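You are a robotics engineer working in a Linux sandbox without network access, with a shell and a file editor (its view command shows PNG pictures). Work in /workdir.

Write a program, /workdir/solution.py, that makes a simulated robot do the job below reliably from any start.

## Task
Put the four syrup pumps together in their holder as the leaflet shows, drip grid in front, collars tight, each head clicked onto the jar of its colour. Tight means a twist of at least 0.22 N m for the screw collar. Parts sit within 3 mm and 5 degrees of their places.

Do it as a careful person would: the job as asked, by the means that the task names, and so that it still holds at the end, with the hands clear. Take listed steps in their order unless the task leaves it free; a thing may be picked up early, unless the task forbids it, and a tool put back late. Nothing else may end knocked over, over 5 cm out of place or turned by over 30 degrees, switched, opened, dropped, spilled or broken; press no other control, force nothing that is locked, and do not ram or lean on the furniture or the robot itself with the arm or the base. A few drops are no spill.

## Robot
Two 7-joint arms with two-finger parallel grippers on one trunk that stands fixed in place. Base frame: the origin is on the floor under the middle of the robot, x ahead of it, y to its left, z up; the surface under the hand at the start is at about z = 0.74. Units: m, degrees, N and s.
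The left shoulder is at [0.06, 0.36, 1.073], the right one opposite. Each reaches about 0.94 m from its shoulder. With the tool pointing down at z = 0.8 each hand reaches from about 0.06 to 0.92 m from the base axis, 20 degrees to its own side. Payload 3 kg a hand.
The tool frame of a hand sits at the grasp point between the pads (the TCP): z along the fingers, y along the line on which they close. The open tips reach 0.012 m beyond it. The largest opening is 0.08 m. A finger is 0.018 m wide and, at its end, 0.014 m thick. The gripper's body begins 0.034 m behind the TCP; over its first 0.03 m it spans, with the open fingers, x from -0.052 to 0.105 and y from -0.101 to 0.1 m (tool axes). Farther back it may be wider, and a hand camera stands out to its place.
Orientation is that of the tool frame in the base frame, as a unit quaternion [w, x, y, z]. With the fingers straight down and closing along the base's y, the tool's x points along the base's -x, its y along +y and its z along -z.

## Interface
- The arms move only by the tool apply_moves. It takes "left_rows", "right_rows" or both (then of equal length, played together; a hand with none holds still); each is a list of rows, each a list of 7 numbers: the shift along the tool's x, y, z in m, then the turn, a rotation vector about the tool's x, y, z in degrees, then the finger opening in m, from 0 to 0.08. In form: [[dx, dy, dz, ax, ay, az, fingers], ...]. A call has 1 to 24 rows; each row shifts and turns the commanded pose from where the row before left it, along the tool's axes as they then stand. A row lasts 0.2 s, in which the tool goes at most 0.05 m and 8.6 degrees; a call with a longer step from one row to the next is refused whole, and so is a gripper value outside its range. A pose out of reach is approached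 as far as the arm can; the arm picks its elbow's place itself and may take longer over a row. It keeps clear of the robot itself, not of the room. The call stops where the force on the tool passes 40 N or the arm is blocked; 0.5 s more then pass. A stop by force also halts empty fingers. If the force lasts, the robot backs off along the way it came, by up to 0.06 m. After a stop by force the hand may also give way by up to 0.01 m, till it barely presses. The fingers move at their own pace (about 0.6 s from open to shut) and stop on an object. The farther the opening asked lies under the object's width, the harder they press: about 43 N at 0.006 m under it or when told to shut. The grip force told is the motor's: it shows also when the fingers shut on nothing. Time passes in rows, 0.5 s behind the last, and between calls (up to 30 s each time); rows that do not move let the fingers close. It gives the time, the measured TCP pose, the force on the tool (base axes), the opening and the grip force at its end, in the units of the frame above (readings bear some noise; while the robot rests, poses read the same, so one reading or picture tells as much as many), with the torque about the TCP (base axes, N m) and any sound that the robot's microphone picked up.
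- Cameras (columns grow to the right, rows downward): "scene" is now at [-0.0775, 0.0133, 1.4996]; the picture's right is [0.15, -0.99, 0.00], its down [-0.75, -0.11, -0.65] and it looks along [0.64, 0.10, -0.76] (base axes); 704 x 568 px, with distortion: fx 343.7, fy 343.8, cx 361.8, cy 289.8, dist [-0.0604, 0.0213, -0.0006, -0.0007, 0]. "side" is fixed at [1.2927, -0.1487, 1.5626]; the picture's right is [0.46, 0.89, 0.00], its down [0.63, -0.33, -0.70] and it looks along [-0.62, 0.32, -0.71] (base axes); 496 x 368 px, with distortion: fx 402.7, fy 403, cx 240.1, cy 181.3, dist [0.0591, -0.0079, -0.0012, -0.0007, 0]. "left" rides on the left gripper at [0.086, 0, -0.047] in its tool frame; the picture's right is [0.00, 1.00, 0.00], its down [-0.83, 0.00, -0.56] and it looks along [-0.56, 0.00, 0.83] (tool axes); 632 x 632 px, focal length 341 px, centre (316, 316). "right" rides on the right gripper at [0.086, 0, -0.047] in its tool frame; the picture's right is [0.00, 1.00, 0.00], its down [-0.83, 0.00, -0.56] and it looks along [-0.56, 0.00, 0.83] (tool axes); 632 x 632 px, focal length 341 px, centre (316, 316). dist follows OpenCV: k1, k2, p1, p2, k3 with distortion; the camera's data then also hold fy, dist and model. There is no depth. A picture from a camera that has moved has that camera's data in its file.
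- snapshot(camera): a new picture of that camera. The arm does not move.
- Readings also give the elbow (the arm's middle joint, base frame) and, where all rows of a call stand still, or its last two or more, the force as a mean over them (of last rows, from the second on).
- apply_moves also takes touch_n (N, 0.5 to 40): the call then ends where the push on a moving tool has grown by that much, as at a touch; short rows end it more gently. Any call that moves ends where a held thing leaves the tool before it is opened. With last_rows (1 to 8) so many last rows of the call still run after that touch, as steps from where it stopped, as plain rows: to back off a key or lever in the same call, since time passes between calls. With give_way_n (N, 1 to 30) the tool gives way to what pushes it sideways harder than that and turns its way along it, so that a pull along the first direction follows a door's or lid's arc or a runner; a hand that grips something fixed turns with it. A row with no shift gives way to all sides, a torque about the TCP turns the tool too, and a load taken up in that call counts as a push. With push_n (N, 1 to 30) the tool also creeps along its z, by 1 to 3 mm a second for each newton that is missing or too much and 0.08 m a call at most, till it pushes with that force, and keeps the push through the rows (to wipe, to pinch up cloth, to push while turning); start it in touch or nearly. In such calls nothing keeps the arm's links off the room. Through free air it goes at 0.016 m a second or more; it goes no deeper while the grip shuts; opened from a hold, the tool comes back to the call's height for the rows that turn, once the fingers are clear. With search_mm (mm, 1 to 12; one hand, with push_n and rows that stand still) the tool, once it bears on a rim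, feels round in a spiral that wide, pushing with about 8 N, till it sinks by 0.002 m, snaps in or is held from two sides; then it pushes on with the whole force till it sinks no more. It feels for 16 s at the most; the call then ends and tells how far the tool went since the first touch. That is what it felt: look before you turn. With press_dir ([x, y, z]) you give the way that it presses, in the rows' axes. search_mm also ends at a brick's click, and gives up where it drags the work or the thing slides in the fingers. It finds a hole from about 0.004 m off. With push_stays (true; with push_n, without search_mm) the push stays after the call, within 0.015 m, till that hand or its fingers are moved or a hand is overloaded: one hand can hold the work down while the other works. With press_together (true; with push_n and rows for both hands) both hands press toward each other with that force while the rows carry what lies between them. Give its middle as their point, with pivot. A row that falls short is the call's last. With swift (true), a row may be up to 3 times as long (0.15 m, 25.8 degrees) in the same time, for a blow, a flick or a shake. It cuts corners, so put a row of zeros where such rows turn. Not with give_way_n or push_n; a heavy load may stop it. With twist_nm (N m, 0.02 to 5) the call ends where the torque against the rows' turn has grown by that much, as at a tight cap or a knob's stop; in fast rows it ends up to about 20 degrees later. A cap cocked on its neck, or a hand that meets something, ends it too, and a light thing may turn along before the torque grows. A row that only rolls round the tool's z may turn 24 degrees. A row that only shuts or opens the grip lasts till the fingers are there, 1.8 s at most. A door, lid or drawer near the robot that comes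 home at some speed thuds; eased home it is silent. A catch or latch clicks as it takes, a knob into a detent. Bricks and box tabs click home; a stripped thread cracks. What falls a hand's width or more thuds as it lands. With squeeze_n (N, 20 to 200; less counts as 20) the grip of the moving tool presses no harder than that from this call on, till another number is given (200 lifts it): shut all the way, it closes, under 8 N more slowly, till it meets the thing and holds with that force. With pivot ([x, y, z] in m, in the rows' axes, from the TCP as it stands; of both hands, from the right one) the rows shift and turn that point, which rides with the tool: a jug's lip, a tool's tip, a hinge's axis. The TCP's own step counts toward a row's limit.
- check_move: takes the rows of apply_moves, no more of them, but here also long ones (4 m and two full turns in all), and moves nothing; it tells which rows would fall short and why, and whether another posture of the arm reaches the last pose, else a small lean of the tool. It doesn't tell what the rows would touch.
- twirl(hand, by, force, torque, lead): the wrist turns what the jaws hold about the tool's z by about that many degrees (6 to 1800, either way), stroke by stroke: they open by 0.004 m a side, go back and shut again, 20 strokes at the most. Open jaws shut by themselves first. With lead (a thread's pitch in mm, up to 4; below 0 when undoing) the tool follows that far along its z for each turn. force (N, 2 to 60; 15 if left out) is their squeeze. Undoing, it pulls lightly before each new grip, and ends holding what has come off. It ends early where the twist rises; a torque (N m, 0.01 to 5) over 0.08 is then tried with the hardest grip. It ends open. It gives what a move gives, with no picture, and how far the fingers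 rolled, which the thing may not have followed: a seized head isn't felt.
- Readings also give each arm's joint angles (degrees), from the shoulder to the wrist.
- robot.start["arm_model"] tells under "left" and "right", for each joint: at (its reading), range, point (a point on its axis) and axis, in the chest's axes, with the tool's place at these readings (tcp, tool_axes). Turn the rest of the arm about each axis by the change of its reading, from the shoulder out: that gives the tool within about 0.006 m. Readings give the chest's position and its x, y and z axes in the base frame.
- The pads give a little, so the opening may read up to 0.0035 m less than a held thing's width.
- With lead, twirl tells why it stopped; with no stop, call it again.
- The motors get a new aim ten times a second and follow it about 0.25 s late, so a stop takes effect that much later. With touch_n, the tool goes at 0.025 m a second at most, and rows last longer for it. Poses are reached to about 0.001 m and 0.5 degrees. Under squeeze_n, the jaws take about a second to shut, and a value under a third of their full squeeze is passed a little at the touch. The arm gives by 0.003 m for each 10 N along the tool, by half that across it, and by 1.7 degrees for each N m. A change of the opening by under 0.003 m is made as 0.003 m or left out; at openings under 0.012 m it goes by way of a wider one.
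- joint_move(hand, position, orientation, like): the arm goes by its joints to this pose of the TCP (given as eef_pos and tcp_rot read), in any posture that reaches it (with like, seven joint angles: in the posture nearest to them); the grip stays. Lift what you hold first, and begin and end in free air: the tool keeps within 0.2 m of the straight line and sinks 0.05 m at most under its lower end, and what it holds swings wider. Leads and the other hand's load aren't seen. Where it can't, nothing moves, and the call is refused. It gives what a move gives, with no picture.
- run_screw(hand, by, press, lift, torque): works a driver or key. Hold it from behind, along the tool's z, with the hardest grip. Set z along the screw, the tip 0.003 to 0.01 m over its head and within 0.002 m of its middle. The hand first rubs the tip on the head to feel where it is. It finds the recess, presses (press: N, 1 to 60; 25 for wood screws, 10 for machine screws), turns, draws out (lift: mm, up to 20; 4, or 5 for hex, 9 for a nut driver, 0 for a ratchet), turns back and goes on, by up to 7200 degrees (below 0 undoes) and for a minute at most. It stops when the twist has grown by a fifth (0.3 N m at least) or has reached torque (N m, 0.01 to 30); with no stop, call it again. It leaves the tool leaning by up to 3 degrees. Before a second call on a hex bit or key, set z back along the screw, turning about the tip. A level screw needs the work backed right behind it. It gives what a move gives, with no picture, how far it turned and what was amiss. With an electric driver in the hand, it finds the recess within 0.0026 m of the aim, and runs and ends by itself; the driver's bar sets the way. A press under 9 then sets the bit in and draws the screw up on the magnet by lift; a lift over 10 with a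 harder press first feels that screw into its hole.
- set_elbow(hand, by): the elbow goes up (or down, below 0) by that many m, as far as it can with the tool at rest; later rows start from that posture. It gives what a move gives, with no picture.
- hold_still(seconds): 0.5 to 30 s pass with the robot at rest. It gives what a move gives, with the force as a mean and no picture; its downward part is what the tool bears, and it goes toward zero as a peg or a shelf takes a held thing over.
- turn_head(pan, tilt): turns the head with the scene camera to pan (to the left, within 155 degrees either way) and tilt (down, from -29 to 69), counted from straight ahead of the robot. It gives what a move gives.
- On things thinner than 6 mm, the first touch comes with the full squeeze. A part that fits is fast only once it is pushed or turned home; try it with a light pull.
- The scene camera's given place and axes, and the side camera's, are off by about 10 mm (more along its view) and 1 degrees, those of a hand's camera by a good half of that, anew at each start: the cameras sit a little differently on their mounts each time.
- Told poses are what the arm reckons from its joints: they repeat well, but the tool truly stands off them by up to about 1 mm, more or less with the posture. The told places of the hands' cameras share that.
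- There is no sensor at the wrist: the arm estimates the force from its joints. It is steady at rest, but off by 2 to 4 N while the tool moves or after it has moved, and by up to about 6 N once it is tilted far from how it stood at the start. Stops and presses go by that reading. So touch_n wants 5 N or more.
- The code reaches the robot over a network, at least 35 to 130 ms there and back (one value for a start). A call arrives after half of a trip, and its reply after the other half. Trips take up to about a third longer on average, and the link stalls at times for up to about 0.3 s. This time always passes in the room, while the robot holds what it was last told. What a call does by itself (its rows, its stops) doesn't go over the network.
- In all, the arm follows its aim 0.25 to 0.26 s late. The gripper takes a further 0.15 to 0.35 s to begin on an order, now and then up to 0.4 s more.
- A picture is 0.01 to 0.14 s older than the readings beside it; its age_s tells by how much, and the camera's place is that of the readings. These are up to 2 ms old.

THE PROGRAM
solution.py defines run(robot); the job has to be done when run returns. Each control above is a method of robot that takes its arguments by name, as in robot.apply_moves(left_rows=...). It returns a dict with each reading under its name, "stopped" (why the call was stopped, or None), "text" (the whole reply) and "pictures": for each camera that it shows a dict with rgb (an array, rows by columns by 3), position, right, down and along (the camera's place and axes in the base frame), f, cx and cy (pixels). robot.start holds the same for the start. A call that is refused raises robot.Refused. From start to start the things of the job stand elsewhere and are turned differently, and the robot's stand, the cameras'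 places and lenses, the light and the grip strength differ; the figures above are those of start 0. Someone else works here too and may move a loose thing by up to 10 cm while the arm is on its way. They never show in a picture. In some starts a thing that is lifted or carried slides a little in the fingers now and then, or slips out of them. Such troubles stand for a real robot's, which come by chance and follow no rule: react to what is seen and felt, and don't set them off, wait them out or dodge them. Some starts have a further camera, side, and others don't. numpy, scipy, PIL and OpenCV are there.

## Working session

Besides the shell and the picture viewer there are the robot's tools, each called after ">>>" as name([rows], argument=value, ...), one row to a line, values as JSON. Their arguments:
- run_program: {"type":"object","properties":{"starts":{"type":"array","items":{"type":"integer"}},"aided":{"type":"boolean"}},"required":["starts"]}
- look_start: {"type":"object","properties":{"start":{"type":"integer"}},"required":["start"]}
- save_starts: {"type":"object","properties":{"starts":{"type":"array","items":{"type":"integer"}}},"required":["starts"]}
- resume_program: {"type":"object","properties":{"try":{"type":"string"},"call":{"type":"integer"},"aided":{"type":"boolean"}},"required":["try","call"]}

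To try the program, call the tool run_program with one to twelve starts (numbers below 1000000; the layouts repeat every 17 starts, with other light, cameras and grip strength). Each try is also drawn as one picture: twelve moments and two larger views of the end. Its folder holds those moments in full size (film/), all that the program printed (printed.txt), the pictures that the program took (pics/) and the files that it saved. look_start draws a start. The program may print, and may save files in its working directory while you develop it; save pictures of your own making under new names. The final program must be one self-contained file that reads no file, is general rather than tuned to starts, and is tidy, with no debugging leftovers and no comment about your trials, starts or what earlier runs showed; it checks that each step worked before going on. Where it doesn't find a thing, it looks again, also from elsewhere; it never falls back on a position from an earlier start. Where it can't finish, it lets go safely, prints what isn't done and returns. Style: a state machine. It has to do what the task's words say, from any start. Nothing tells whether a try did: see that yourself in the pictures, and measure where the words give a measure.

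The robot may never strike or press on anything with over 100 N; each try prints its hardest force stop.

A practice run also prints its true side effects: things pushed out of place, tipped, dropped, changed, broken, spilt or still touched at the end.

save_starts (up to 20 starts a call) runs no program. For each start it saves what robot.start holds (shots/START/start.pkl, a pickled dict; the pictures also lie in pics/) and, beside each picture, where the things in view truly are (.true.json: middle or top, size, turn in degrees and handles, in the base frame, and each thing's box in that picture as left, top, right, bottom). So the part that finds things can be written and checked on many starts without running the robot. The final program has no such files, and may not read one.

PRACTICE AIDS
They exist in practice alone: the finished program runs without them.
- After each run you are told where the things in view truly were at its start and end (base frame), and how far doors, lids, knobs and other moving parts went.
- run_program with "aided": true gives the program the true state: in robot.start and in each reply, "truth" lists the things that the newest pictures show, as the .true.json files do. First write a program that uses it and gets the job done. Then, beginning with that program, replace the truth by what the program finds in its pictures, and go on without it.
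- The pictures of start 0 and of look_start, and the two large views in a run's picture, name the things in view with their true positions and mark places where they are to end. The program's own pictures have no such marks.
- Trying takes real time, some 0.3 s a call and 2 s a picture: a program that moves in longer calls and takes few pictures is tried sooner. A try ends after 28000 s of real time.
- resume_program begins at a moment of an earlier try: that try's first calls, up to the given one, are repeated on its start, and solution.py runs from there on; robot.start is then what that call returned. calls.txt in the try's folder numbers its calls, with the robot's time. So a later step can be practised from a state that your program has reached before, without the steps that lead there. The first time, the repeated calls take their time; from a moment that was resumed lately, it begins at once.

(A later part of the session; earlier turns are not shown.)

```bash
cd /workdir/src; cat e_plan.py
```

```text
# ---------------------------------------------------------------- arms and clearance

TIGHT, CLEAR = 0.002, 0.012  # the least gaps at work and on the way
LINK_RADIUS = 0.06
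LOOK_Z = 0.89  # an empty hand travels and looks from here or higher, above every loose thing


class Arm:
    """The kinematics of one arm, for many poses at once."""

    def __init__(self, model, chest):
        self.at, self.limits = np.radians(model["at"]), np.radians(model["range"]).T
        self.limits[0, 3] = math.radians(29)  # a straighter elbow follows badly
        self.axes, self.points = unit(model["axis"]) @ chest[:3, :3].T, apply(chest, model["point"])
        self.tool = chest @ make_pose(model["tcp"], Rotation.from_matrix(np.transpose(model["tool_axes"])).as_matrix())

    def forward(self, joints):
        """The tool's places and axes, and the joints' places and axes."""
        rotation, origin, points, axes = np.tile(np.eye(3), (len(joints), 1, 1)), np.zeros(3), [], []
        for point, axis, change in zip(self.points, self.axes, (joints - self.at).T[..., None, None]):
            points.append(origin + rotation @ point)
            axes.append(rotation @ axis)
            cross = np.cross(np.eye(3), axis)
            rotation = rotation @ (np.eye(3) + np.sin(change) * cross + (1 - np.cos(change)) * (cross @ cross))
            origin = points[-1] - rotation @ point
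        place = origin + rotation @ self.tool[:3, 3]
        return place, rotation @ self.tool[:3, :3], np.stack(points, 1), np.stack(axes, 1)

    def might_reach(self, pose):
        return np.linalg.norm(pose[:3, 3] - 0.21 * pose[:3, 2] - self.points[0]) < 0.81

    def within_reach(self, pose, height):
        """A pose lifted to at least a height, and drawn in as far as that puts it out of reach."""
        lifted = shift(z=max(0, height - pose[2, 3])) @ pose
        before, after = (apply(tool, -0.21 * Z) - self.points[0] for tool in (pose, lifted))
        excess = np.linalg.norm(after) - max(0.77, np.linalg.norm(before))
        return shift(*-1.5 * max(0, excess) * unit(after * (1, 1, 0))) @ lifted

    def solve(self, poses):
        """For each pose: the joint angles with the elbow up, how strained they are (infinite out
        of reach), and the middles of balls that cover forearm and wrist."""
        goal, aim = poses[:, :3, 3], poses[:, :3, :3]
        flange = goal - 0.21 * aim[..., 2]
        joints = np.tile(np.radians([0, 15, 0, 100, 0, 60, 0]), (len(poses), 1))
        joints[:, 0] = self.axes[0, 2] * np.arctan2(*(flange - self.points[0]).T[1::-1])
        joints[:, 6] = np.sign(self.axes[6] @ self.tool[:3, 2]) * spin(self.forward(joints)[1].swapaxes(1, 2) @ aim)
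        for _ in range(16):
            place, rotation, points, axes = self.forward(joints)
            error = np.c_[goal - place, 0.15 * np.cross(rotation, aim, axis=1).sum(2)]
            rates = np.concatenate([np.cross(axes, place[:, None] - points), 0.3 * axes], axis=2)
            pull = joints * (0, 0, -0.3, 0, -0.1, 0, 0)
            rest = error[..., None] - rates.swapaxes(1, 2) @ pull[..., None]
            step = pull + (rates @ np.linalg.solve(rates.swapaxes(1, 2) @ rates + 1e-4 * np.eye(6), rest))[..., 0]
            joints += step / np.maximum(1, abs(step).max(1, keepdims=True) / 0.4)
        middle = self.limits[:, 6].mean()
        joints[:, 6] = (joints[:, 6] - middle + math.pi) % (2 * math.pi) - math.pi + middle
        margin = np.degrees(np.minimum(joints - self.limits[0], self.limits[1] - joints))
        strain = ((np.maximum(0, 1 - margin / 25) ** 2).sum(1) + np.maximum(0, 1 - abs(joints[:, 5]) / 0.45) ** 2
                  + 0.4 * (joints[:, [2, 4]] ** 2).sum(1))
        strain[(margin.min(1) < 4) | (np.linalg.norm(error, axis=1) > 0.003)] = np.inf
        wrist, forearm, side = points[:, 5], points[:, 3] - points[:, 5], 0.06 * axes[:, 5]
        balls = [flange, *(wrist + share * forearm for share in (0, 0.25, 0.5, 0.75, 1)),
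                 *(wrist + share * forearm + sign * side for share in (0, 0.25) for sign in (-1, 1))]
        return joints, strain, np.stack(balls, 1)


def spin(rotations):
    """The part of rotations that is a turn about z, in radians."""
    return np.arctan2(rotations[..., 1, 0] - rotations[..., 0, 1], rotations[..., 0, 0] + rotations[..., 1, 1])


class Room:
    """The things that a hand, its arm and its load must keep clear of."""

    def __init__(self, things):
        self.cloud = np.vstack([apply(thing.pose, thing.shape.cloud) for thing in things if thing.pose is not None])
        self.tree = KDTree(self.cloud)
        self.rows = np.ascontiguousarray(self.cloud.T, np.float32)

    def gap(self, pose, boxes):
        """How far boxes that ride on a pose stay from the things, up to CLEAR."""
        low, high = np.array(boxes, np.float32).swapaxes(0, 1)[..., None]
        pose = pose.astype(np.float32)
        local = pose[:3, :3].T @ (self.rows - pose[:3, 3:])
        local = local[:, ((local > low.min(0) - CLEAR) & (local < high.max(0) + CLEAR)).all(0)]
        outside = np.maximum(low - local, local - high)
        return (np.linalg.norm(np.maximum(outside, 0), axis=1) + np.minimum(outside.max(1), 0)).min(initial=CLEAR)

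    def arm_gap(self, balls):
        """Half of how far the links stay from table and things, as their posture is not sure."""
        nearest = self.tree.query(balls, distance_upper_bound=LINK_RADIUS + 2 * CLEAR)[0].min()
        return (min(nearest, balls[..., 2].min() - TABLE_Z) - LINK_RADIUS) / 2


def height_of(pose, boxes):
    """How far boxes that ride on a pose stay above the table."""
    return pose[2, 3] + (np.array(boxes) * pose[2, :3]).min(1).sum(1).min() - TABLE_Z


def distance_over_table(a, b):
    return float(np.linalg.norm(a[:2, 3] - b[:2, 3]))


def raised(tool, by):
    """A tool pose higher up, such that the fingers slide off what stands between them."""
    up = Z - tool[2, 1] * tool[:3, 1]
    return shift(*(by * up / up[2])) @ tool


def erect(tool):
    """A tool pose turned the shortest way till the fingers point straight down."""
    return make_pose(tool[:3, 3], Rotation.align_vectors([-Z], [tool[:3, 2]])[0].as_matrix() @ tool[:3, :3])


def hover(tool):
    return shift(z=max(LOOK_Z - tool[2, 3], 0.07) - 0.03) @ raised(tool, 0.03)


def arc(a, b, long_way):
    """Poses from a to b, turning about the vertical the short or the long way round."""
    yaw = math.degrees(spin(b[:3, :3] @ a[:3, :3].T))
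    yaw -= long_way * math.copysign(360, yaw)
    shares = np.linspace(0, 1, 2 + int(max(distance(a, b) / 0.02, max(abs(yaw), angle(a, b)) / 6)))
    poses = blend(a, make_pose(b[:3, 3], (turn(Z, -yaw) @ b)[:3, :3]), shares)
    poses[:, :3, :3] = Rotation.from_rotvec(np.outer(shares * math.radians(yaw), Z)).as_matrix() @ poses[:, :3, :3]
    return poses


# ---------------------------------------------------------------- grasps and seats

SYMMETRY = {"grid": 180, "jar": 90, "body": 15, "collar": 15, "head": 360}  # turns about z that change nothing
SEAT_Z = {"grid": FLOOR, "jar": FLOOR, "body": 0.093, "collar": 0.101, "head": 0.140}  # a collar's while loose
AIM_RISE = {"grid": 0.045, "jar": 0.045, "body": 0.108, "collar": 0.068, "head": 0.030}  # where a part is still clear
GRID_DROP = 0.0185  # the holder's block keeps the fingers from going lower


@dataclass(eq=False)
class Grasp:
    pose: np.ndarray  # the tool's, in the frame of the held thing
    width: float
    cost: float
    fitting: bool = True  # whether it can bring the part into its seat
    slack: float = 0.014  # how much wider the fingers open
    swing: np.ndarray = field(default_factory=make_pose)  # how the thing turns as the fingers shut on it askew

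    @property
    def opening(self):
        return self.width + self.slack


def body_grasps():
    """Across stem, chamber or tube, or lengthwise on the rim of the flange."""
    sites = ((0.051, 0.0114, 0.0, (0, 0.003)), (0.055, 0.0114, 0.5, (0, 0.003)),
             (-0.001, 0.022, 0.0, (0.002, 0.004, 0.007)), (-0.009, 0.022, 0.2, (0.002, 0.004, 0.007)),
             (-0.04, 0.008, 1.5, (0.004, 0.007)))
    for (along, width, cost, backs), pitch in itertools.product(sites, range(-150, 151, 15)):
        for back in backs:
            pose = downward((0, 0, along), 0, pitch) @ shift(z=-back)
            yield Grasp(pose, width, cost + 120 * back, along > 0 and abs(pitch) < 91)
    for side in (90, -90):
        yield Grasp(shift(0.024, 0, 0.0165) @ turn(Y, -90) @ turn(Z, side), 0.003, 1.2, False)


# Where the fingers can pinch a lying pump body: width, cost, their turn from crosswise, and the
# ranges of the place along it, the tool's stand-off and side step, its pitch, roll and skew, and
# the fingers' slack.
PINCH_SITES = [(width, cost, side + flip, np.array([along, back, aside, pitch, (-55, 55), (-35, 35), (0.008, 0.034)]).T)
               for width, cost, side, along, back, aside, pitch in (
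                   (0.0114, 0.3, 0, (0.043, 0.058), (0, 0.008), (0, 0), (-60, 60)),
                   (0.022, 0.0, 0, (-0.013, 0.001), (0.001, 0.008), (0, 0), (-60, 60)),
                   (0.008, 1.5, 0, (-0.06, -0.036), (0.004, 0.009), (0, 0), (-60, 60)),
                   (0.003, -1.6, 90, (0.0165, 0.0165), (0.0235, 0.0245), (-0.005, 0.005), (0, 0)))
               for flip in (0, 180)]


def pinch(width, cost, side, along, back, aside, pitch, roll, skew, slack):
    """A grasp on a lying pump body, which turns into line as the fingers shut on it askew, or may
    roll away if that is on its flange."""
    pose = shift(z=along) @ turn(Z, roll) @ turn(Y, -90) @ turn(Z, side) @ turn(Y, pitch) @ shift(aside, 0, -back)
    cost += 120 * back + 100 * abs(aside) + 100 * max(0, 0.014 - slack) + 10 * slack
    cost += (skew / 6) ** 2 if side % 180 else abs(skew) / 20
    return Grasp(pose, width, cost, False, slack, shift(z=along) @ turn(X, skew) @ shift(z=-along))


def top_grasps(kind):
    """From above, with the fingertips of a leaning hand as deep as a straight one's."""
    tip, width, most = {"grid": (0.013, 0.050, 20), "jar": (0.068, 0.056, 50), "collar": (0.012, 0.044, 40),
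                        "head": (0.005, 0.032, 50)}[kind]
    for pitch, slack in itertools.product(range(-most, most + 1, 10), (0.014, 0.008)):
        height = tip + 0.012 * math.cos(math.radians(pitch)) + 0.009 * math.sin(math.radians(abs(pitch)))
        cost = abs(pitch) / 30 + 100 * (0.014 - slack)
        if kind == "grid":
            for aside, roll in itertools.product(np.arange(-0.12, 0.13, 0.03), range(-10, 11, 5)):
                pose = turn(Z, 90) @ shift(aside, 0, height - 0.0003 * abs(roll)) @ turn(X, roll)
                extra = 25 * abs(aside) + abs(roll) / 6
                yield Grasp(pose @ downward((0, 0, 0), 0, pitch), width, cost + extra, slack=slack)
        else:
            for yaw in (0, -25, 25) if kind == "head" else (0,):
                yield Grasp(downward((0, 0, height), yaw, pitch), width, cost + abs(yaw) / 60, slack=slack)


def side_grasps(kind):
    """Across a part from any side, to take it however it lies.  The slanting ones can turn it over."""
    sites = {"jar": ((0.056, 0.004, 0.084, 90), (0.031, 0.089, JAR_TOP, 15)), "collar": ((0.044, 0, 0.0175, 15),),
             "head": ((0.032, 0, 0.025, 15),)}  # width, from and to which height, step of the turn about the axis
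    pitches = [sign * pitch for sign in (-1, 1)
               for pitch in (30, 40, 45, 50, 60, 70, 80, 90, 105, 120, 130, 135, 150, 170)]
    for width, low, high, step in sites[kind]:
        crest = np.outer(np.arange(low, high, 0.001), Z)
        for along, back, pitch in itertools.product(np.linspace(low, high, 7), (0, 0.004, 0.008), pitches):
            pose = downward((0, 0, along), 0, pitch) @ shift(z=-back)
            held = np.sum((abs(apply(inverse(pose), crest) - 0.003 * Z) < 0.008).all(1))  # mm of it between the pads
            for yaw in range(0, SYMMETRY[kind], step) if held >= 6 else ():
                yield Grasp(turn(Z, yaw) @ pose, width, 8 / held + abs(abs(pitch) % 90 - 45) / 45 + (high > 0.1), False)
    for top, back in {"collar": [(COLLAR_TOP, 0.015)], "head": [(HEAD_TOP, 0.007)]}.get(kind, ()):
        for yaw, side in itertools.product(range(0, SYMMETRY[kind], 15), (-90, 90)):
            yield Grasp(turn(Z, yaw) @ shift(back, 0, top / 2) @ turn(Y, -90) @ turn(Z, side), top, 2, False)


@functools.cache
def bulk(name):
    return Room([Thing(name, np.eye(4))])


def spares(name, tool, opening):
    """Whether an open hand keeps off the part between its fingers."""
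    return bulk(name).gap(tool, HAND_BOXES) > 0.003 and bulk(name).gap(tool, finger_boxes(opening)) > 0.0005


@functools.cache
def grasps(name, tumbled):
    """The ways to hold a part that keep the rest of the hand off it."""
    kind = Thing(name).kind
    found = body_grasps() if kind == "body" else [*top_grasps(kind), *(side_grasps(kind) if tumbled else ())]
    return [replace(grasp, pose=turn(Z, yaw) @ grasp.pose)
            for grasp in found if spares(name, grasp.pose, grasp.width + 0.005)
            for yaw in range(0, 360, min(SYMMETRY[kind], 180))]


def squared(thing, pose):
    """The same pose, but a round thing rolled about its axis so that its y lies level."""
    return pose @ turn(Z, heading(pose[2, :3])) if SYMMETRY[thing.kind] < 90 and lean(pose) > 20 else pose


def corner_first(target, grasp):
    """A jar's poses into its pocket: it dips one corner in, finds the pocket's corner with it,
    slides down there and straightens up."""
    stiff = target[:3, :3] @ np.rint(grasp.pose[:3, 1])
    soft = np.cross(stiff, Z)
    corner = make_pose(target[:3, 3] + JAR_HALF * (soft + stiff))
    steps = ((-4, -4, 8, 10), (-4, -4, -4.2, 10), (2.5, -2, -4.2, 10), (2.5, 2.5, -4.2, 10), (2.5, 2.5, -9.5, 10),
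             (2, 2, -11, 0), (0, 0, -14, 0))  # mm from the corner, lean
    return [shift(*((a * soft + b * stiff + up * Z) / 1000 + (BLOCK_TOP - FLOOR) * Z)) @ corner
            @ turn(np.cross(Z, soft + stiff), tilt) @ inverse(corner) @ target for a, b, up, tilt in steps]


def past_block(target, front):
    """The grid's poses over its tray: down past the edge of the holder's block, then toward it."""
    steps = (0.003, 0.04), (0.003, GRID_DROP), (0, GRID_DROP)
    return [shift(*ahead * front + up * Z) @ target for ahead, up in steps]


def slant_for(thing, target, grasp):
    """How a part leans as a low hand lays it down; let go, it tips the rest of the way."""
    tool, most = target @ grasp.pose, {("collar", 0): 35, ("head", 0): 28, ("head", 90): 15}
    by = np.clip(140 - lean(tool), 0, most.get((thing.kind, round(lean(target))), 0))
    leaning = target @ turn(grasp.pose[:3, 1], -by * np.sign(tool[2, 0]))
    return inverse(target) @ shift(z=-thing.shape.height(leaning)) @ leaning if by else np.eye(4)


def stances(kind):
    """The ways in which a kind of part can be laid down, in groups, the handiest first."""
    if kind in ON_TOP:
        return [[np.eye(4)], ON_SIDE[kind], ON_TOP[kind]]
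    return [[LYING if kind == "body" else np.eye(4)]]


# ---------------------------------------------------------------- planning

@dataclass(eq=False)
class Move:
    """A hand's work on a thing.  Its poses begin with the one at the thing and end with those
    from which the hand comes down.  A move that sets the thing down has a target."""
    hand: str
    poses: list
    opening: float
    cost: float = 0.0
    thing: Thing = None
    grasp: Grasp = None
    target: np.ndarray = None
    seat: str = None  # a flavour or "tray"; None if the thing is put on the table
    drop: float = 0.0  # how far above the target the fingers have to let go
    slant: np.ndarray = field(default_factory=make_pose)  # how the thing leans from the target till then

    @property
    def home(self):
        """The tool's pose with the thing at its target."""
        return self.target @ self.slant @ self.grasp.pose

    @property
    def aim(self):
        """The tool's pose just above that."""
        return shift(z=AIM_RISE[self.thing.kind] if self.seat else 0.025) @ self.home


def boxes_of(thing):
    return [(solid.low, solid.high) for solid in thing.shape.solids]


class Planner:
    """Finds moves among the things as they stand now; one of them is the thing to work on."""

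    def __init__(self, arms, things, table, thing=None, failed=(), least=TIGHT):
        self.arms, self.table, self.thing, self.failed, self.least = arms, table, thing, failed, least
        self.room = Room([other for other in things if other is not thing])
        self.whole = Room(things)

    def rank(self, moves, most, leeway=0.0):
        """The best of the moves that the arms reach and have room for, or lack only the leeway."""
        able, least = [], self.least - leeway
        for hand, arm in self.arms.items():
            own = [move for move in moves if move.hand == hand and arm.might_reach(move.poses[0])]
            if own:
                _, strain, balls = arm.solve(np.array([pose for move in own for pose in move.poses]))
                ends = np.cumsum([len(move.poses) for move in own])[:-1]
                for move, strains, links in zip(own, np.split(strain, ends), np.split(balls, ends)):
                    tool = move.poses[0]
                    cost = move.cost + strains.max() + 1.5 * (1 + tool[2, 2]) + 3 * abs(tool[2, 1])
                    cost += sum(1.5 for other in self.failed if other.hand == hand
                                and distance(other.poses[0], tool) < 0.012 and angle(other.poses[0], tool) < 25)
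                    able.append((cost, move, links))
        found = []
        for cost, move, links in sorted(able, key=lambda entry: entry[0]):
            if len(found) >= most and cost > found[most - 1].cost or math.isinf(cost):
                break
            boxes = HAND_BOXES + finger_boxes(move.opening)
            tips = height_of(move.poses[0], boxes)
            gap = min(CLEAR if tips >= TIGHT else tips, height_of(move.poses[0], HAND_BOXES), self.room.arm_gap(links))
            for pose in move.poses:
                gap = min(gap, self.room.gap(pose, boxes)) if gap >= least else gap
            if gap >= least:
                cost += 0.005 / max(gap, TIGHT) - 0.005 / CLEAR + 1000 * max(0, TIGHT - gap)
                bisect.insort(found, replace(move, cost=cost), key=cost_of)
        return found[:most]

    def takes(self, pose, choice):
        """The moves that take the thing with one of these grasps, where it has this pose."""
        pose, moves = squared(self.thing, pose), []
        for grasp in choice:
            tool = pose @ grasp.swing @ grasp.pose
            if tool[2, 2] < -0.4 and abs(tool[2, 1]) < (0.72 if self.thing.kind == "jar" else 0.4):
                poses = [tool, raised(tool, 0.03), hover(tool)]
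                moves += [Move(hand, poses, grasp.opening, grasp.cost, self.thing, grasp) for hand in HANDS]
        return moves

    def holds(self, pose, fitting):
        tumbled = not fitting and self.thing.kind in ON_TOP and lean(pose) > 20
        choice = [grasp for grasp in grasps(self.thing.name, tumbled) if grasp.fitting or not fitting]
        return self.rank(self.takes(pose, choice), 600)

    def pinches(self):
        """Holds on a pump body in a tight place, bred from random ones."""
        pose, chance, found = squared(self.thing, self.thing.pose), np.random.default_rng(len(self.failed)), []
        for *site, (low, high) in PINCH_SITES:
            genes, best = chance.uniform(0, 1, (900, len(low))), []
            for spread in (0.12, 0.1, 0.07, 0.05, 0.04, 0.03, 0.02, 0):
                tried = {pinch(*site, *(low + gene * (high - low))): gene for gene in genes}
                best = self.rank([move for move in self.takes(pose, tried)
                                  if self.arms[move.hand].might_reach(move.poses[0])
                                  and spares("body", move.grasp.swing @ move.grasp.pose, move.opening - 0.006)
                                  and spares("body", move.grasp.pose, move.opening - 0.003)
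                                  and self.room.gap(pose @ move.grasp.swing, boxes_of(self.thing)) > -0.001], 5, 0.04)
                genes = [np.clip(tried[move.grasp] + spread * bool(k) * chance.normal(size=len(low)), 0, 1)
                         for move in best for k in range(20)]
            found += self.takes(pose, [move.grasp for move in best])
        return self.rank(found, 40)

    def placings(self, holds, targets):
        """The moves that bring the held thing to one of the targets, pairs of seat and pose."""
        kind, moves = self.thing.kind, []
        turns = np.array([turn(Z, yaw) for yaw in range(0, 360, SYMMETRY[kind])])
        for hold, (seat, pose) in itertools.product(holds, targets):
            tools, opening = pose @ turns @ hold.grasp.pose, hold.grasp.width + 0.01
            for target in pose @ turns[(tools[:, 2, 2] < 0.1) & (abs(tools[:, 2, 1]) < 0.2)]:
                slant = np.eye(4) if seat else slant_for(self.thing, target, hold.grasp)
                tool = target @ slant @ hold.grasp.pose
                drop = max(GRID_DROP * (seat == "tray"), 0.0025 - height_of(tool, HAND_BOXES + finger_boxes(opening)))
                turning = abs(spin(tool[:3, :3] @ hold.poses[0][:3, :3].T))
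                cost = hold.cost + 0.1 * turning + 0.5 * distance(tool, hold.poses[0]) + 200 * drop * (seat is None)
                move = replace(hold, target=target, seat=seat, opening=opening, cost=cost, drop=drop, slant=slant)
                move.poses = [shift(z=drop) @ tool, move.aim]
                if seat and kind == "jar":
                    move.poses.append(corner_first(move.target, move.grasp)[3] @ move.grasp.pose)
                moves += [move] * bool(seat or drop < 0.012)
        return self.rank(moves, 4)

    def way(self, hand, start, end, opening, grasp=None):
        """Legs that lead up, across and down from one tool pose to another, as low as is safe.
        With a grasp, the hand carries the thing."""
        boxes, arm = HAND_BOXES + finger_boxes(opening), self.arms[hand]
        room = self.room if grasp else self.whole
        riders = [(np.eye(4), boxes)] + ([(inverse(grasp.pose), boxes_of(self.thing))] if grasp else [])
        lowest = max(min(start[2, 3], end[2, 3]), 0 if grasp else LOOK_Z)
        for height in np.arange(lowest, 1.2, 0.025):
            a, b = (arm.within_reach(pose, height) for pose in (start, end))
            for long_way in (False, True):
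                legs = [arc(start, a, False), arc(a, b, long_way), arc(b, end, False)]
                joints, strain, balls = arm.solve(np.vstack(legs))
                if np.isinf(strain[2:]).any() or abs(np.diff(joints, axis=0)).max() > 0.6:
                    continue
                across = [pose for pose in (*legs[0], *legs[2]) if min(distance_over_table(pose, start),
                                                                        distance_over_table(pose, end)) > 0.002]
                if (room.arm_gap(balls[2:]) > self.least and room.arm_gap(balls[len(legs[0]):-len(legs[2])]) > CLEAR
                        and all(room.gap(pose, boxes) > self.least for pose in (*legs[0][2:], *legs[2]))
                        and all(min(room.gap(pose @ at, parts), height_of(pose @ at, parts)) >= CLEAR
                                for pose in (*legs[1], *across) for at, parts in riders)):
                    return legs
                break
        return None

    def transfers(self, holds, targets):
        """Pairs of a move that takes the thing and one that sets it down, with a way between."""
        for first in range(0, len(holds), 12):
            for placing in self.placings(holds[first:first + 12], targets):
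                hold = next(hold for hold in holds if hold.grasp is placing.grasp and hold.hand == placing.hand)
                if self.way(hold.hand, hold.poses[1], placing.aim, placing.opening, hold.grasp):
                    yield hold, placing

    def direct(self, pose, seats):
        """Transfers that bring the thing from a pose to one of the seats."""
        return self.transfers(self.holds(pose, True), seats)

    def patches(self, goal, stance):
        """Free places on the table, the handiest on the way to a goal first.  Each is given as
        the targets that lay the thing down there in a stance."""
        thing, tree = self.thing, KDTree(self.room.cloud[:, :2])
        spots = np.array(list(itertools.product(np.arange(0.3, 0.9, 0.02), np.arange(-0.6, 0.6, 0.02))))
        edge = np.array([cv2.pointPolygonTest(self.table, tuple(spot), True) for spot in spots])
        ways = [turn(Z, yaw) @ shift(*-apply(way, thing.shape.middle)[:2]) @ way
                for way in stance for yaw in range(0, 360 if lean(way) else SYMMETRY[thing.kind], 30)]
        outlines = np.array([apply(way, thing.shape.cloud[::len(thing.shape.cloud) // 25])[:, :2] for way in ways])
        free = np.minimum(tree.query(spots[:, None, None] + outlines, distance_upper_bound=0.1)[0].min(2),
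                          edge[:, None] - thing.shape.radius)
        cost = (np.linalg.norm(spots - thing.middle[:2], axis=1) + np.linalg.norm(spots - goal[:2], axis=1)
                + 6 * np.maximum(0, 0.08 - free.mean(1)) + 2 * np.maximum(0, abs(spots[:, 0] - 0.55) - 0.1))
        cost[free.max(1) < 0.03] = np.inf
        while np.isfinite(cost.min()):
            best = cost.argmin()
            cost[np.linalg.norm(spots - spots[best], axis=1) < 0.1] = np.inf
            yield [(None, shift(*spots[best], TABLE_Z) @ way) for way, room in zip(ways, free[best]) if room >= 0.03]

    def relays(self, holds, seats):
        """Transfers to a free place from which the thing can be brought to one of the seats or,
        if it has tumbled, at least into a handier stance."""
        goal, handier = np.mean([pose[:3, 3] for _, pose in seats], axis=0), None
        for stance in stances(self.thing.kind)[:1 + round(lean(self.thing.pose) / 90 + 0.25)]:
            for targets in itertools.islice(self.patches(goal, stance), 8 * bool(holds)):
                for hold, placing in itertools.islice(self.transfers(holds, targets), 3):
                    if (next(self.direct(placing.target, seats), None)
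                            or handier and next(self.transfers(self.holds(placing.target, False), handier), None)):
                        yield hold, placing
            handier = next(self.patches(goal, stance), None)

    def widest(self, tool, opening):
        """How far the fingers have room to open, from an opening that they have room for."""
        return max(min(opening + more, 0.08) for more in (0, 0.005, 0.01, 0.014)
                   if not more or self.room.gap(tool, finger_boxes(opening + more)) > TIGHT)

    def presses(self, pose, drag=np.zeros(3)):
        """The moves that set the fingertips on top of the grid or a head, and may drag it."""
        moves, (top, opening) = [], (GRID_TOP, 0.04) if self.thing.kind == "grid" else (HEAD_TOP, 0.0)
        for hand, yaw, pitch in itertools.product(HANDS, (0, 180), range(-30, 31, 10)):
            tool = pose @ downward((0, 0, top), yaw, pitch) @ shift(z=-0.012) @ shift(0.009 * np.sign(pitch))
            tool = shift(z=pose[2, 3] + top - TABLE_Z - height_of(tool, finger_boxes(opening))) @ tool
            poses = [tool, shift(*drag) @ tool, raised(tool, 0.03), hover(tool)]
            moves.append(Move(hand, poses, opening, abs(pitch) / 15, self.thing))
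        return self.rank(moves, 1)

    def twists(self, pose):
        """The moves that take a collar on its jar and leave room to turn it either way."""
        moves = []
        for hand, side, askew in itertools.product(HANDS, (90, -90), (0, -15, 15)):
            tool = pose @ downward((0, 0, COLLAR_TOP + 0.005), side + askew)
            poses = [tool, *(tool @ turn(Z, by) for by in (-65, -35, 35, 65)), raised(tool, 0.03), hover(tool)]
            moves.append(Move(hand, poses, 0.058, abs(askew) / 10, self.thing))
        return self.rank(moves, 1)

    def slides(self, seats):
        """Presses that drag the grid to where it can be taken, each with the cost of that."""
        pose, found = self.thing.pose, []
        least = min(0.004, self.room.gap(pose, boxes_of(self.thing)))
        for along in (0, -0.05, 0.05, -0.1, 0.1):
            for across in np.arange(-0.04, 0.041, 0.004):
                drag = pose[:3, :3] @ (across, along, 0)
                if np.linalg.norm(drag) > 0.002 and all(self.room.gap(shift(*share * drag) @ pose, boxes_of(self.thing))
                                                        >= least - 0.001 for share in (0.5, 1)):
                    for _, placing in itertools.islice(self.direct(shift(*drag) @ pose, seats), 1):
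                        found += [replace(move, cost=move.cost + placing.cost + 20 * np.linalg.norm(drag))
                                  for move in self.presses(pose, drag)]
            if found:
                break
        return sorted(found, key=cost_of)


def cost_of(move):
    return move.cost
```

```bash
cd /workdir/src; cat d_search.py
```

```text
# ---------------------------------------------------------------- finding things

CELL = 0.004
FIXTURES = ("holder", "leaflet", "stand")
LEAST_QUALITY = {"holder": 0.35, "leaflet": 0.35, "stand": 0.4, "grid": 0.45, "jar": 0.36, "body": 0.52, "collar": 0.52,
                 "head": 0.45}
LYING = make_pose((0, 0, 0.0133)) @ turn(Y, 83)  # a pump body rests on its tube's tip and its flange
ON_SIDE = {"jar": [shift(z=JAR_HALF) @ turn(Y, 90)], "grid": [shift(z=0.025) @ turn(Y, 90)],
           "collar": [shift(z=0.022) @ turn(Y, 90)],
           "head": [shift(z=0.016) @ turn(X, side * 90) @ turn(Z, -side * 11) for side in (-1, 1)]}
ON_TOP = {kind: [shift(z=top) @ turn(X, 180)]
          for kind, top in (("jar", JAR_TOP), ("collar", COLLAR_TOP), ("head", HEAD_TOP))}
ANCHORS = {"holder": (0.036, POCKETS["red"], BLOCK_TOP), "leaflet": (-0.003, 0, 0.008), "stand": (0, 0, 0.09),
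           "grid": (0, 0, 0.01), "jar": (0, 0, 0.074), "body": (0, 0, 0), "collar": (0, 0, 0.01),
           "head": (0, 0, 0.014)}  # a point of each kind that is sure to show its colour
ALONG, ACROSS = np.mgrid[-300:301:2, -50:51] / 1000  # where the grid's slots are looked for


def probes(thing):
    """Points of a thing, by colour, that should show that colour, and points round it that should not."""
    if thing.kind == "holder":
        return {colour: (np.array([(0.036, y + dy, BLOCK_TOP) for dy in np.arange(-0.026, 0.027, 0.0065)]),
                         np.array([(0.036 + dx, y + dy, BLOCK_TOP) for dx, dy in
                                   ((0, -0.035), (0, 0.035), (0.012, -0.02), (0.012, 0), (0.012, 0.02))]))
                for colour, y in POCKETS.items()}
    if thing.kind == "leaflet":
        def rim(inset):
            along = [(y, inset) for y in np.arange(-0.2, 0.21, 0.02)]
            along += [(side * (0.21 - inset), up) for side in (-1, 1) for up in np.arange(0.01, 0.16, 0.015)]
            return np.array([(-0.5 * up if up > 0 else -up, y, max(0.003 + 0.866 * up, 0.002)) for y, up in along])
        return {"white": (rim(0.006), rim(-0.01))}
    return {thing.shape.solids[0].colour: (thing.shape.scatter(0.0015, 1), thing.shape.scatter(-0.012, -0.005))}


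def rests(kind, tumbled):
    """The ways in which a kind of thing may lie on the table, at every heading."""
    ways = ON_SIDE.get(kind, []) + ON_TOP.get(kind, []) if tumbled else [np.eye(4)]
    step = {"holder": 2, "grid": 3, "leaflet": 3, "stand": 5}.get(kind, 10)
    return [turn(Z, yaw) @ way for way in ways for yaw in range(0, 360, step)
            if yaw < {"collar": 1, "jar": 90, "stand": 90, "grid": 180}.get(kind, 360) or 1 < lean(way) < 179]


def attitudes(kind):
    """Every way in which a kind of thing may be turned."""
    if kind == "grid":
        return [turn(Z, yaw) @ turn(X, tilt) @ turn(Y, roll)
                for yaw in range(0, 180, 4) for tilt in range(-16, 17, 4) for roll in (-30, 0, 30)]
    step = 8 if kind == "body" else 22
    rolls = {"jar": range(0, 90, step), "head": range(0, 360, step)}.get(kind, [0])
    return [turn(Z, yaw) @ turn(Y, tilt) @ turn(Z, roll) for tilt in range(0, 181, step) for roll in rolls
            for yaw in np.arange(0, 360, step / max(math.sin(math.radians(tilt)), 0.01))]


class Volume:
    """Cells of the space over the table, with the number of views that see each colour there."""

    def __init__(self, views, low, high, known):
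        self.corner = np.array([*low, TABLE_Z + CELL / 2])
        self.size = tuple(np.ceil((np.array([*high, TABLE_Z + 0.18]) - self.corner) / CELL).astype(int))
        counts = np.zeros((len(LABELS), *self.size), np.uint8)
        for view in views:
            labels = view.labels(known)
            for level in range(self.size[2]):
                seen = view.flatten(labels, self.corner + level * CELL * Z, self.size[:2])
                counts[..., level] += seen == np.arange(len(LABELS))[:, None, None]
        self.counts = dict(zip(LABELS, counts))
        self.seen = len(views) - self.counts["unseen"]
        self.filled = np.zeros(self.size, bool)  # by known things
        self.taken = self.seen < 2  # where not to look: in known things, off the table and out of sight
        for thing in known:
            self.take(thing)

    def take(self, thing):
        """Marks the cells that a thing fills."""
        corners = (apply(thing.pose, thing.shape.corners) - self.corner) / CELL
        low, high = (np.clip(end, 0, self.size).astype(int) for end in (corners.min(0) - 1, corners.max(0) + 2))
        cells = np.indices(high - low).reshape(3, -1).T + low
        inside = thing.shape.depth(apply(inverse(thing.pose), self.corner + CELL * cells)) > -0.002
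        self.filled[tuple(cells[inside].T)] = self.taken[tuple(cells[inside].T)] = True

    def table_outline(self):
        """The edge of the largest stretch of wood, as a polygon."""
        wood = ndimage.binary_opening(self.counts["wood"][..., 0] > 0.6 * self.seen[..., 0], iterations=4)
        stretches = ndimage.label(wood)[0]
        cells = np.argwhere(stretches == np.bincount(stretches[wood], minlength=1).argmax())
        return cv2.convexHull((self.corner[:2] + CELL * cells).astype(np.float32))

    def keep_within(self, polygon):
        """Leaves out what lies beyond the rectangle round a polygon."""
        inside, corners = np.zeros(self.size[:2], np.uint8), cv2.boxPoints(cv2.minAreaRect(polygon))
        cv2.fillConvexPoly(inside, np.rint((corners - self.corner[:2]) / CELL).astype(np.int32)[:, ::-1].copy(), 1)
        self.taken[~ndimage.binary_erosion(inside, iterations=6, border_value=1)] = True

    def share(self, colour, labelled):
        """Wood behind a cell proves it empty.  Anything else may only have stood in the way, most
        of all a coloured thing in front of a low cell."""
        own, wood = self.counts[colour].astype(np.float32), self.counts["wood"]
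        rest = self.seen - own - wood - np.float32(0.8 * labelled) * self.counts["white"]
        rest[..., :10] -= np.float32(0.8) * sum(self.counts[other][..., :10] for other in HUES if other != colour)
        return (255 * own / (own + np.float32(1.5) * wood + 0.5 * rest + 0.4) * ~self.taken).astype(np.uint8)

    def anchors(self, thing, share, height):
        """The cells that show a thing's colour best; with no height given, those that stand out
        most from their surroundings and are near something to lie on."""
        strength = ndimage.uniform_filter(share, 2 if thing.kind in ("holder", "leaflet") else 3).astype(np.float32)
        if height is None:
            around, room = (ndimage.uniform_filter(grid.astype(np.float32), (25, 25, 1))
                            for grid in (share, ~self.taken))
            ground = np.maximum.accumulate(self.filled * np.arange(self.size[2], dtype=np.int8), axis=2)
            above = CELL * (np.arange(self.size[2], dtype=np.int8) - ndimage.maximum_filter(ground, (9, 9, 1)))
            strength -= around / (room + 0.01) + 900 * np.maximum(above.astype(np.float32) - 0.03, 0)
            strength *= strength > 0.85 * ndimage.maximum_filter(strength, 5)
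        else:
            strength *= np.arange(self.size[2]) == int(height / CELL)
        cells = np.argwhere(strength > 50)
        return cells[np.argsort(strength[tuple(cells.T)])[-(4000 if height is None else 8000):]]

    def search(self, thing, ways, resting):
        """The different poses at which the cells agree with a thing, the best first."""
        marks = probes(thing)
        shares = {colour: self.share(colour, thing.kind == "jar") for colour in marks}
        colour, anchor = next(iter(marks)), np.array(ANCHORS[thing.kind])
        turns = np.array(ways)[:, :3, :3].transpose(0, 2, 1)
        groups = [(key, sign, np.rint((points - anchor) @ turns / CELL).astype(int))
                  for key in marks for sign, points in zip((1, -1), marks[key])]
        border = np.max([abs(offsets).max((0, 1)) for _, _, offsets in groups], axis=0)
        padded = {key: np.pad(share, np.c_[border, border]) for key, share in shares.items()}
        strides, found = np.array(padded[colour].strides), []
        heights = np.array([round(apply(way, anchor)[2], 4) * resting for way in ways])
        for height in set(heights):
            cells = self.anchors(thing, shares[colour], height if resting else None)
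            index, numbers = (cells + border) @ strides, np.flatnonzero(heights == height)
            scores = np.array([sum(sign * padded[key].ravel()[index[:, None] + offsets[number] @ strides].mean(1)
                                   for key, sign, offsets in groups) for number in numbers]) / (255 * len(marks))
            for cell, score, number in zip(cells, scores.max(0), numbers[scores.argmax(0)]):
                place, rotation = self.corner + CELL * cell, ways[number][:3, :3]
                place[2] = TABLE_Z + height if resting else place[2]
                found.append((score, make_pose(place - rotation @ anchor, rotation)))
        places, spacing = np.zeros((0, 6)), 0.025 if thing.kind in ("body", "collar") else 0.012
        for score, pose in sorted(found, key=lambda entry: -entry[0]):
            place = np.r_[pose[:3, 3], 0.02 * (thing.kind == "body") * pose[:3, 2]]
            if score > 0.12 and (np.linalg.norm(places - place, axis=1) > spacing).all():
                places = np.vstack([places, place])
                yield pose


def freedom(thing, pose):
    """How a fit may move a thing: only over the table where it stands on it, else in every way."""
    if thing.kind != "body" and not 3 < lean(pose) < 177 and abs(thing.shape.height(pose)) < 0.002:
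        return 0.01, 0.01, 0, 0, 0, 10 * (thing.kind != "collar")
    return 0.01, 0.01, 0.01, 10, 10, 10


def upended(pose, views, known):
    """Whether a collar lies the other way round.  Its top is evenly grey, its open end dark within a thin rim."""
    ring, votes = np.array([turn(Z, yaw)[:3, 0] for yaw in range(0, 360, 15)]), 0
    for view in views:
        eye = apply(inverse(pose), view.pose[:3, 3])
        rings = [apply(pose, radius * ring + (eye[2] > 0) * COLLAR_TOP * Z) for radius in (0.0135, 0.0195)]
        shown = np.all([(view.read(view.free, points) > 0) & ~hidden(view, points, known) for points in rings], axis=0)
        if shown.sum() > 8 and abs(unit(eye)[2]) > 0.4:
            inner, outer = (view.read(view.rgb[..., 1], points[shown]) + 2.0 for points in rings)
            votes += eye[2] / (eye @ eye) * (min(np.median(abs(np.log(inner / outer))), 1.1) - 0.55)
    return votes > 0


def slot_votes(pose, views, known):
    """For places in the plane of the grid's top, how many more views do show dark slots there than do not."""
    points, votes = apply(pose @ shift(z=GRID_TOP), np.outer(ACROSS, X) + np.outer(ALONG, Y)), 0
    for view in views:
        light = np.log(view.read(view.rgb[..., 1], points) + 4.0).reshape(ALONG.shape)
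        light = ndimage.uniform_filter(light, (1, 3))
        slots = ramp(ndimage.grey_closing(light, (7, 1)) - light, 0.3, 0.2) * (light < 4.6)
        shown = ((view.read(view.free, points) > 0) & ~hidden(view, points, known)).reshape(ALONG.shape)
        votes += (2 * ndimage.grey_closing(slots, (7, 1)) - 1) * ndimage.minimum_filter(shown, (23, 3))
    return votes


def by_slots(pose, views, known):
    """The grid's pose, moved in the plane of its top to where the views show its row of slots."""
    votes = slot_votes(pose, views, known)
    found = [(0.1, 0, 0, 0)]
    for yaw in np.radians(np.arange(-5, 5.1, 0.5)):
        turned = ndimage.affine_transform(votes, [[1, 0], [-2 * yaw, 1]], (0, 300 * yaw), order=1)
        scores = ndimage.uniform_filter(turned, (159, 41), mode="constant")
        scores -= 0.6 * np.hypot(ALONG, ACROSS) + 0.04 * abs(yaw)  # in doubt it has not moved
        found.append((scores.max(), yaw, ACROSS.flat[scores.argmax()], ALONG.flat[scores.argmax()]))
    _, yaw, x, y = max(found)
    grazing = all(view.pose[2, 3] < pose[2, 3] + 0.15 for view in views)  # then the ends show only roughly
    return pose @ turn(Z, math.degrees(yaw)) @ shift(x, 0 if grazing and abs(y) < 0.025 else y)


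def on_grid(thing, views, known):
    """The likeliest pose of a black thing on the black grid: about where it covers the slots."""
    for grid in (other for other in known if other.kind == "grid"):
        votes = ndimage.uniform_filter(slot_votes(grid.pose, views, known), 20)
        covered = ALONG.flat[np.where((abs(ALONG) < 0.14) & (ACROSS == 0), votes, np.inf).argmin()]
        ways = [turn(Z, yaw) @ way for way in ON_SIDE[thing.kind] for yaw in range(0, 360, 30)]
        poses = [grid.pose @ shift(x, covered + y, GRID_TOP) @ shift(*-apply(way, thing.shape.middle)[:2]) @ way
                 for way in (np.eye(4), *ON_TOP[thing.kind], *ways)
                 for x in np.arange(-0.016, 0.017, 0.004) for y in (-0.004, 0, 0.004)]
        yield max((fit_outline(thing, pose, views, known, (0.003, 0.003, 0, 0, 0, 0), SPANS[2:3]) for pose in poses),
                  key=quality_of).pose


def fit_loose(thing, pose, views, known, spans=SPANS, share=1):
    """The fit of a thing that lies about, with a share of its freedom.  The outline alone does not
    tell where along its length the grid lies, nor which way up a collar is."""
    free = share * np.array(freedom(thing, pose))
    fit = fit_outline(thing, pose, views, known, free, spans)
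    if thing.kind == "grid":
        return fit_outline(thing, by_slots(fit.pose, views, known), views, known, free, SPANS[2:])
    if thing.kind == "collar" and fit.quality > 0.3 and upended(fit.pose, views, known):
        return fit_outline(thing, fit.pose @ ON_TOP["collar"][0], views, known, free, spans)
    return fit


def any_way_round(fitter, thing, pose, *rest):
    """A fitter's fit.  A head of which only the round part fits is tried with its spout turned every way."""
    fit = fitter(thing, pose, *rest)
    if thing.kind == "head" and 0.15 < fit.quality < 0.7:
        other = max((fitter(thing, pose @ turn(Z, yaw), *rest) for yaw in range(10, 360, 10)), key=quality_of)
        return other if other.quality > fit.quality + 0.15 else fit
    return fit


def look_alikes(thing):
    """Changes of a thing's pose that leave much of its outline where it is."""
    if thing.kind == "body":
        return ([shift(z=along) @ turn(X, flip) for along in np.arange(-0.05, 0.051, 0.01) for flip in (0, 180)]
                + [shift(z=end) @ turn(axis, 5) @ shift(z=-end) for end in (-0.07, 0.05) for axis in (X, Y, -X, -Y)])
    if thing.kind == "jar":
        cubes = (JAR_HALF, JAR_SHOULDER - JAR_HALF)
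        return ([turn(Z, yaw) for yaw in range(0, 90, 15)] + [shift(z=JAR_SHOULDER) @ turn(X, 180)]
                + [shift(z=a) @ turn(axis, 90) @ shift(z=-b) for a in cubes for b in cubes for axis in (X, Y, -X, -Y)])
    if thing.kind == "head":
        return [turn(Z, yaw) for yaw in range(0, 360, 12)] + ON_TOP["head"]
    return [np.eye(4)]


def refine(thing, pose, views, known):
    """The best fit at a rough pose or at a pose that looks like it."""
    def merit(fit):
        return fit.quality * (1 if supported(Thing(thing.name, fit.pose), known) else 0.5)

    best = fit_loose(thing, pose, views, known, (0.02, 0.012) * (thing.kind in ("leaflet", "grid", "jar")) + SPANS)
    for _ in range(4):
        misleading = thing.kind == "head" or thing.kind == "jar" and lean(best.pose) > 10
        if not (misleading or best.quality > 0.2 and merit(best) < 0.75):
            break
        rough = max((fit_loose(thing, best.pose @ change, views, known, SPANS[1:2])
                     for change in look_alikes(thing)), key=merit)
        fit = fit_loose(thing, rough.pose, views, known, SPANS[1:])
        best, gain = max(best, fit, key=merit), merit(fit) - merit(best)
        if gain < 0.02:
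            break
    return best


def quality_of(fit):
    return fit.quality


def overlap(a, b):
    """How deep two things would lie in each other."""
    if np.linalg.norm(a.middle - b.middle) > a.shape.radius + b.shape.radius:
        return -math.inf
    return max(two.shape.depth(apply(inverse(two.pose) @ one.pose, np.r_[one.shape.cloud, [one.shape.middle]])).max()
               for one, two in ((a, b), (b, a)))


def supported(thing, others):
    """Whether a thing lies on the table or touches one of the others, and is not sunk into table or holder."""
    lowest = thing.shape.height(thing.pose)
    return (lowest > -0.005 and all(overlap(thing, other) < 0.005 for other in others if other.kind == "holder")
            and (lowest < 0.005 or any(overlap(thing, other) > -0.005 for other in others)))


def sure(thing, fit):
    """Whether a fit is so good that no other is worth looking for."""
    return fit.quality > {"jar": 0.48, "grid": 0.55}.get(thing.kind, 0.7)


def find(volume, name, wanted, views, known, seats):
    """The poses of up to so many things of a name.  It looks for them upright, then tumbled, then
    lying anyhow, with more doubt each time, and at last in their seats and on the grid."""
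    thing, fits, found, good = Thing(name), [], [], []
    upright, tumbled = (volume.search(thing, rests(thing.kind, over), True) for over in (False, True))
    anyhow = volume.search(thing, attitudes(thing.kind), False)
    searches = [(0, anyhow)] if thing.kind == "body" else [(0, upright), (0.05, tumbled), (0.1, anyhow)]
    searches += [(0, seats), (0, on_grid(thing, views, known) if thing.kind == "collar" else ())]

    def apart(pose, others):
        return all(overlap(Thing(name, pose), Thing(name, other.pose)) < 0.003 for other in others)

    for doubt, guesses in searches[:1] if thing.kind in FIXTURES else searches:
        for pose in itertools.islice((pose for pose in guesses if apart(pose, good)), 6 * wanted):
            fit = refine(thing, pose, views, known)
            if supported(Thing(name, fit.pose), known):
                fits.append(replace(fit, quality=fit.quality * min(1, fit.count / 150) - doubt))
            found = []
            for fit in sorted(fits, key=quality_of, reverse=True):
                found += [fit] * (len(found) < wanted and apart(fit.pose, found))
            good = [fit for fit in found if fit.quality > 0.75]
            if len(good) == wanted:
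                break
        if len(found) == wanted and sure(thing, found[-1]):
            break
    return [fit for fit in found if fit.quality > LEAST_QUALITY[thing.kind]]
```

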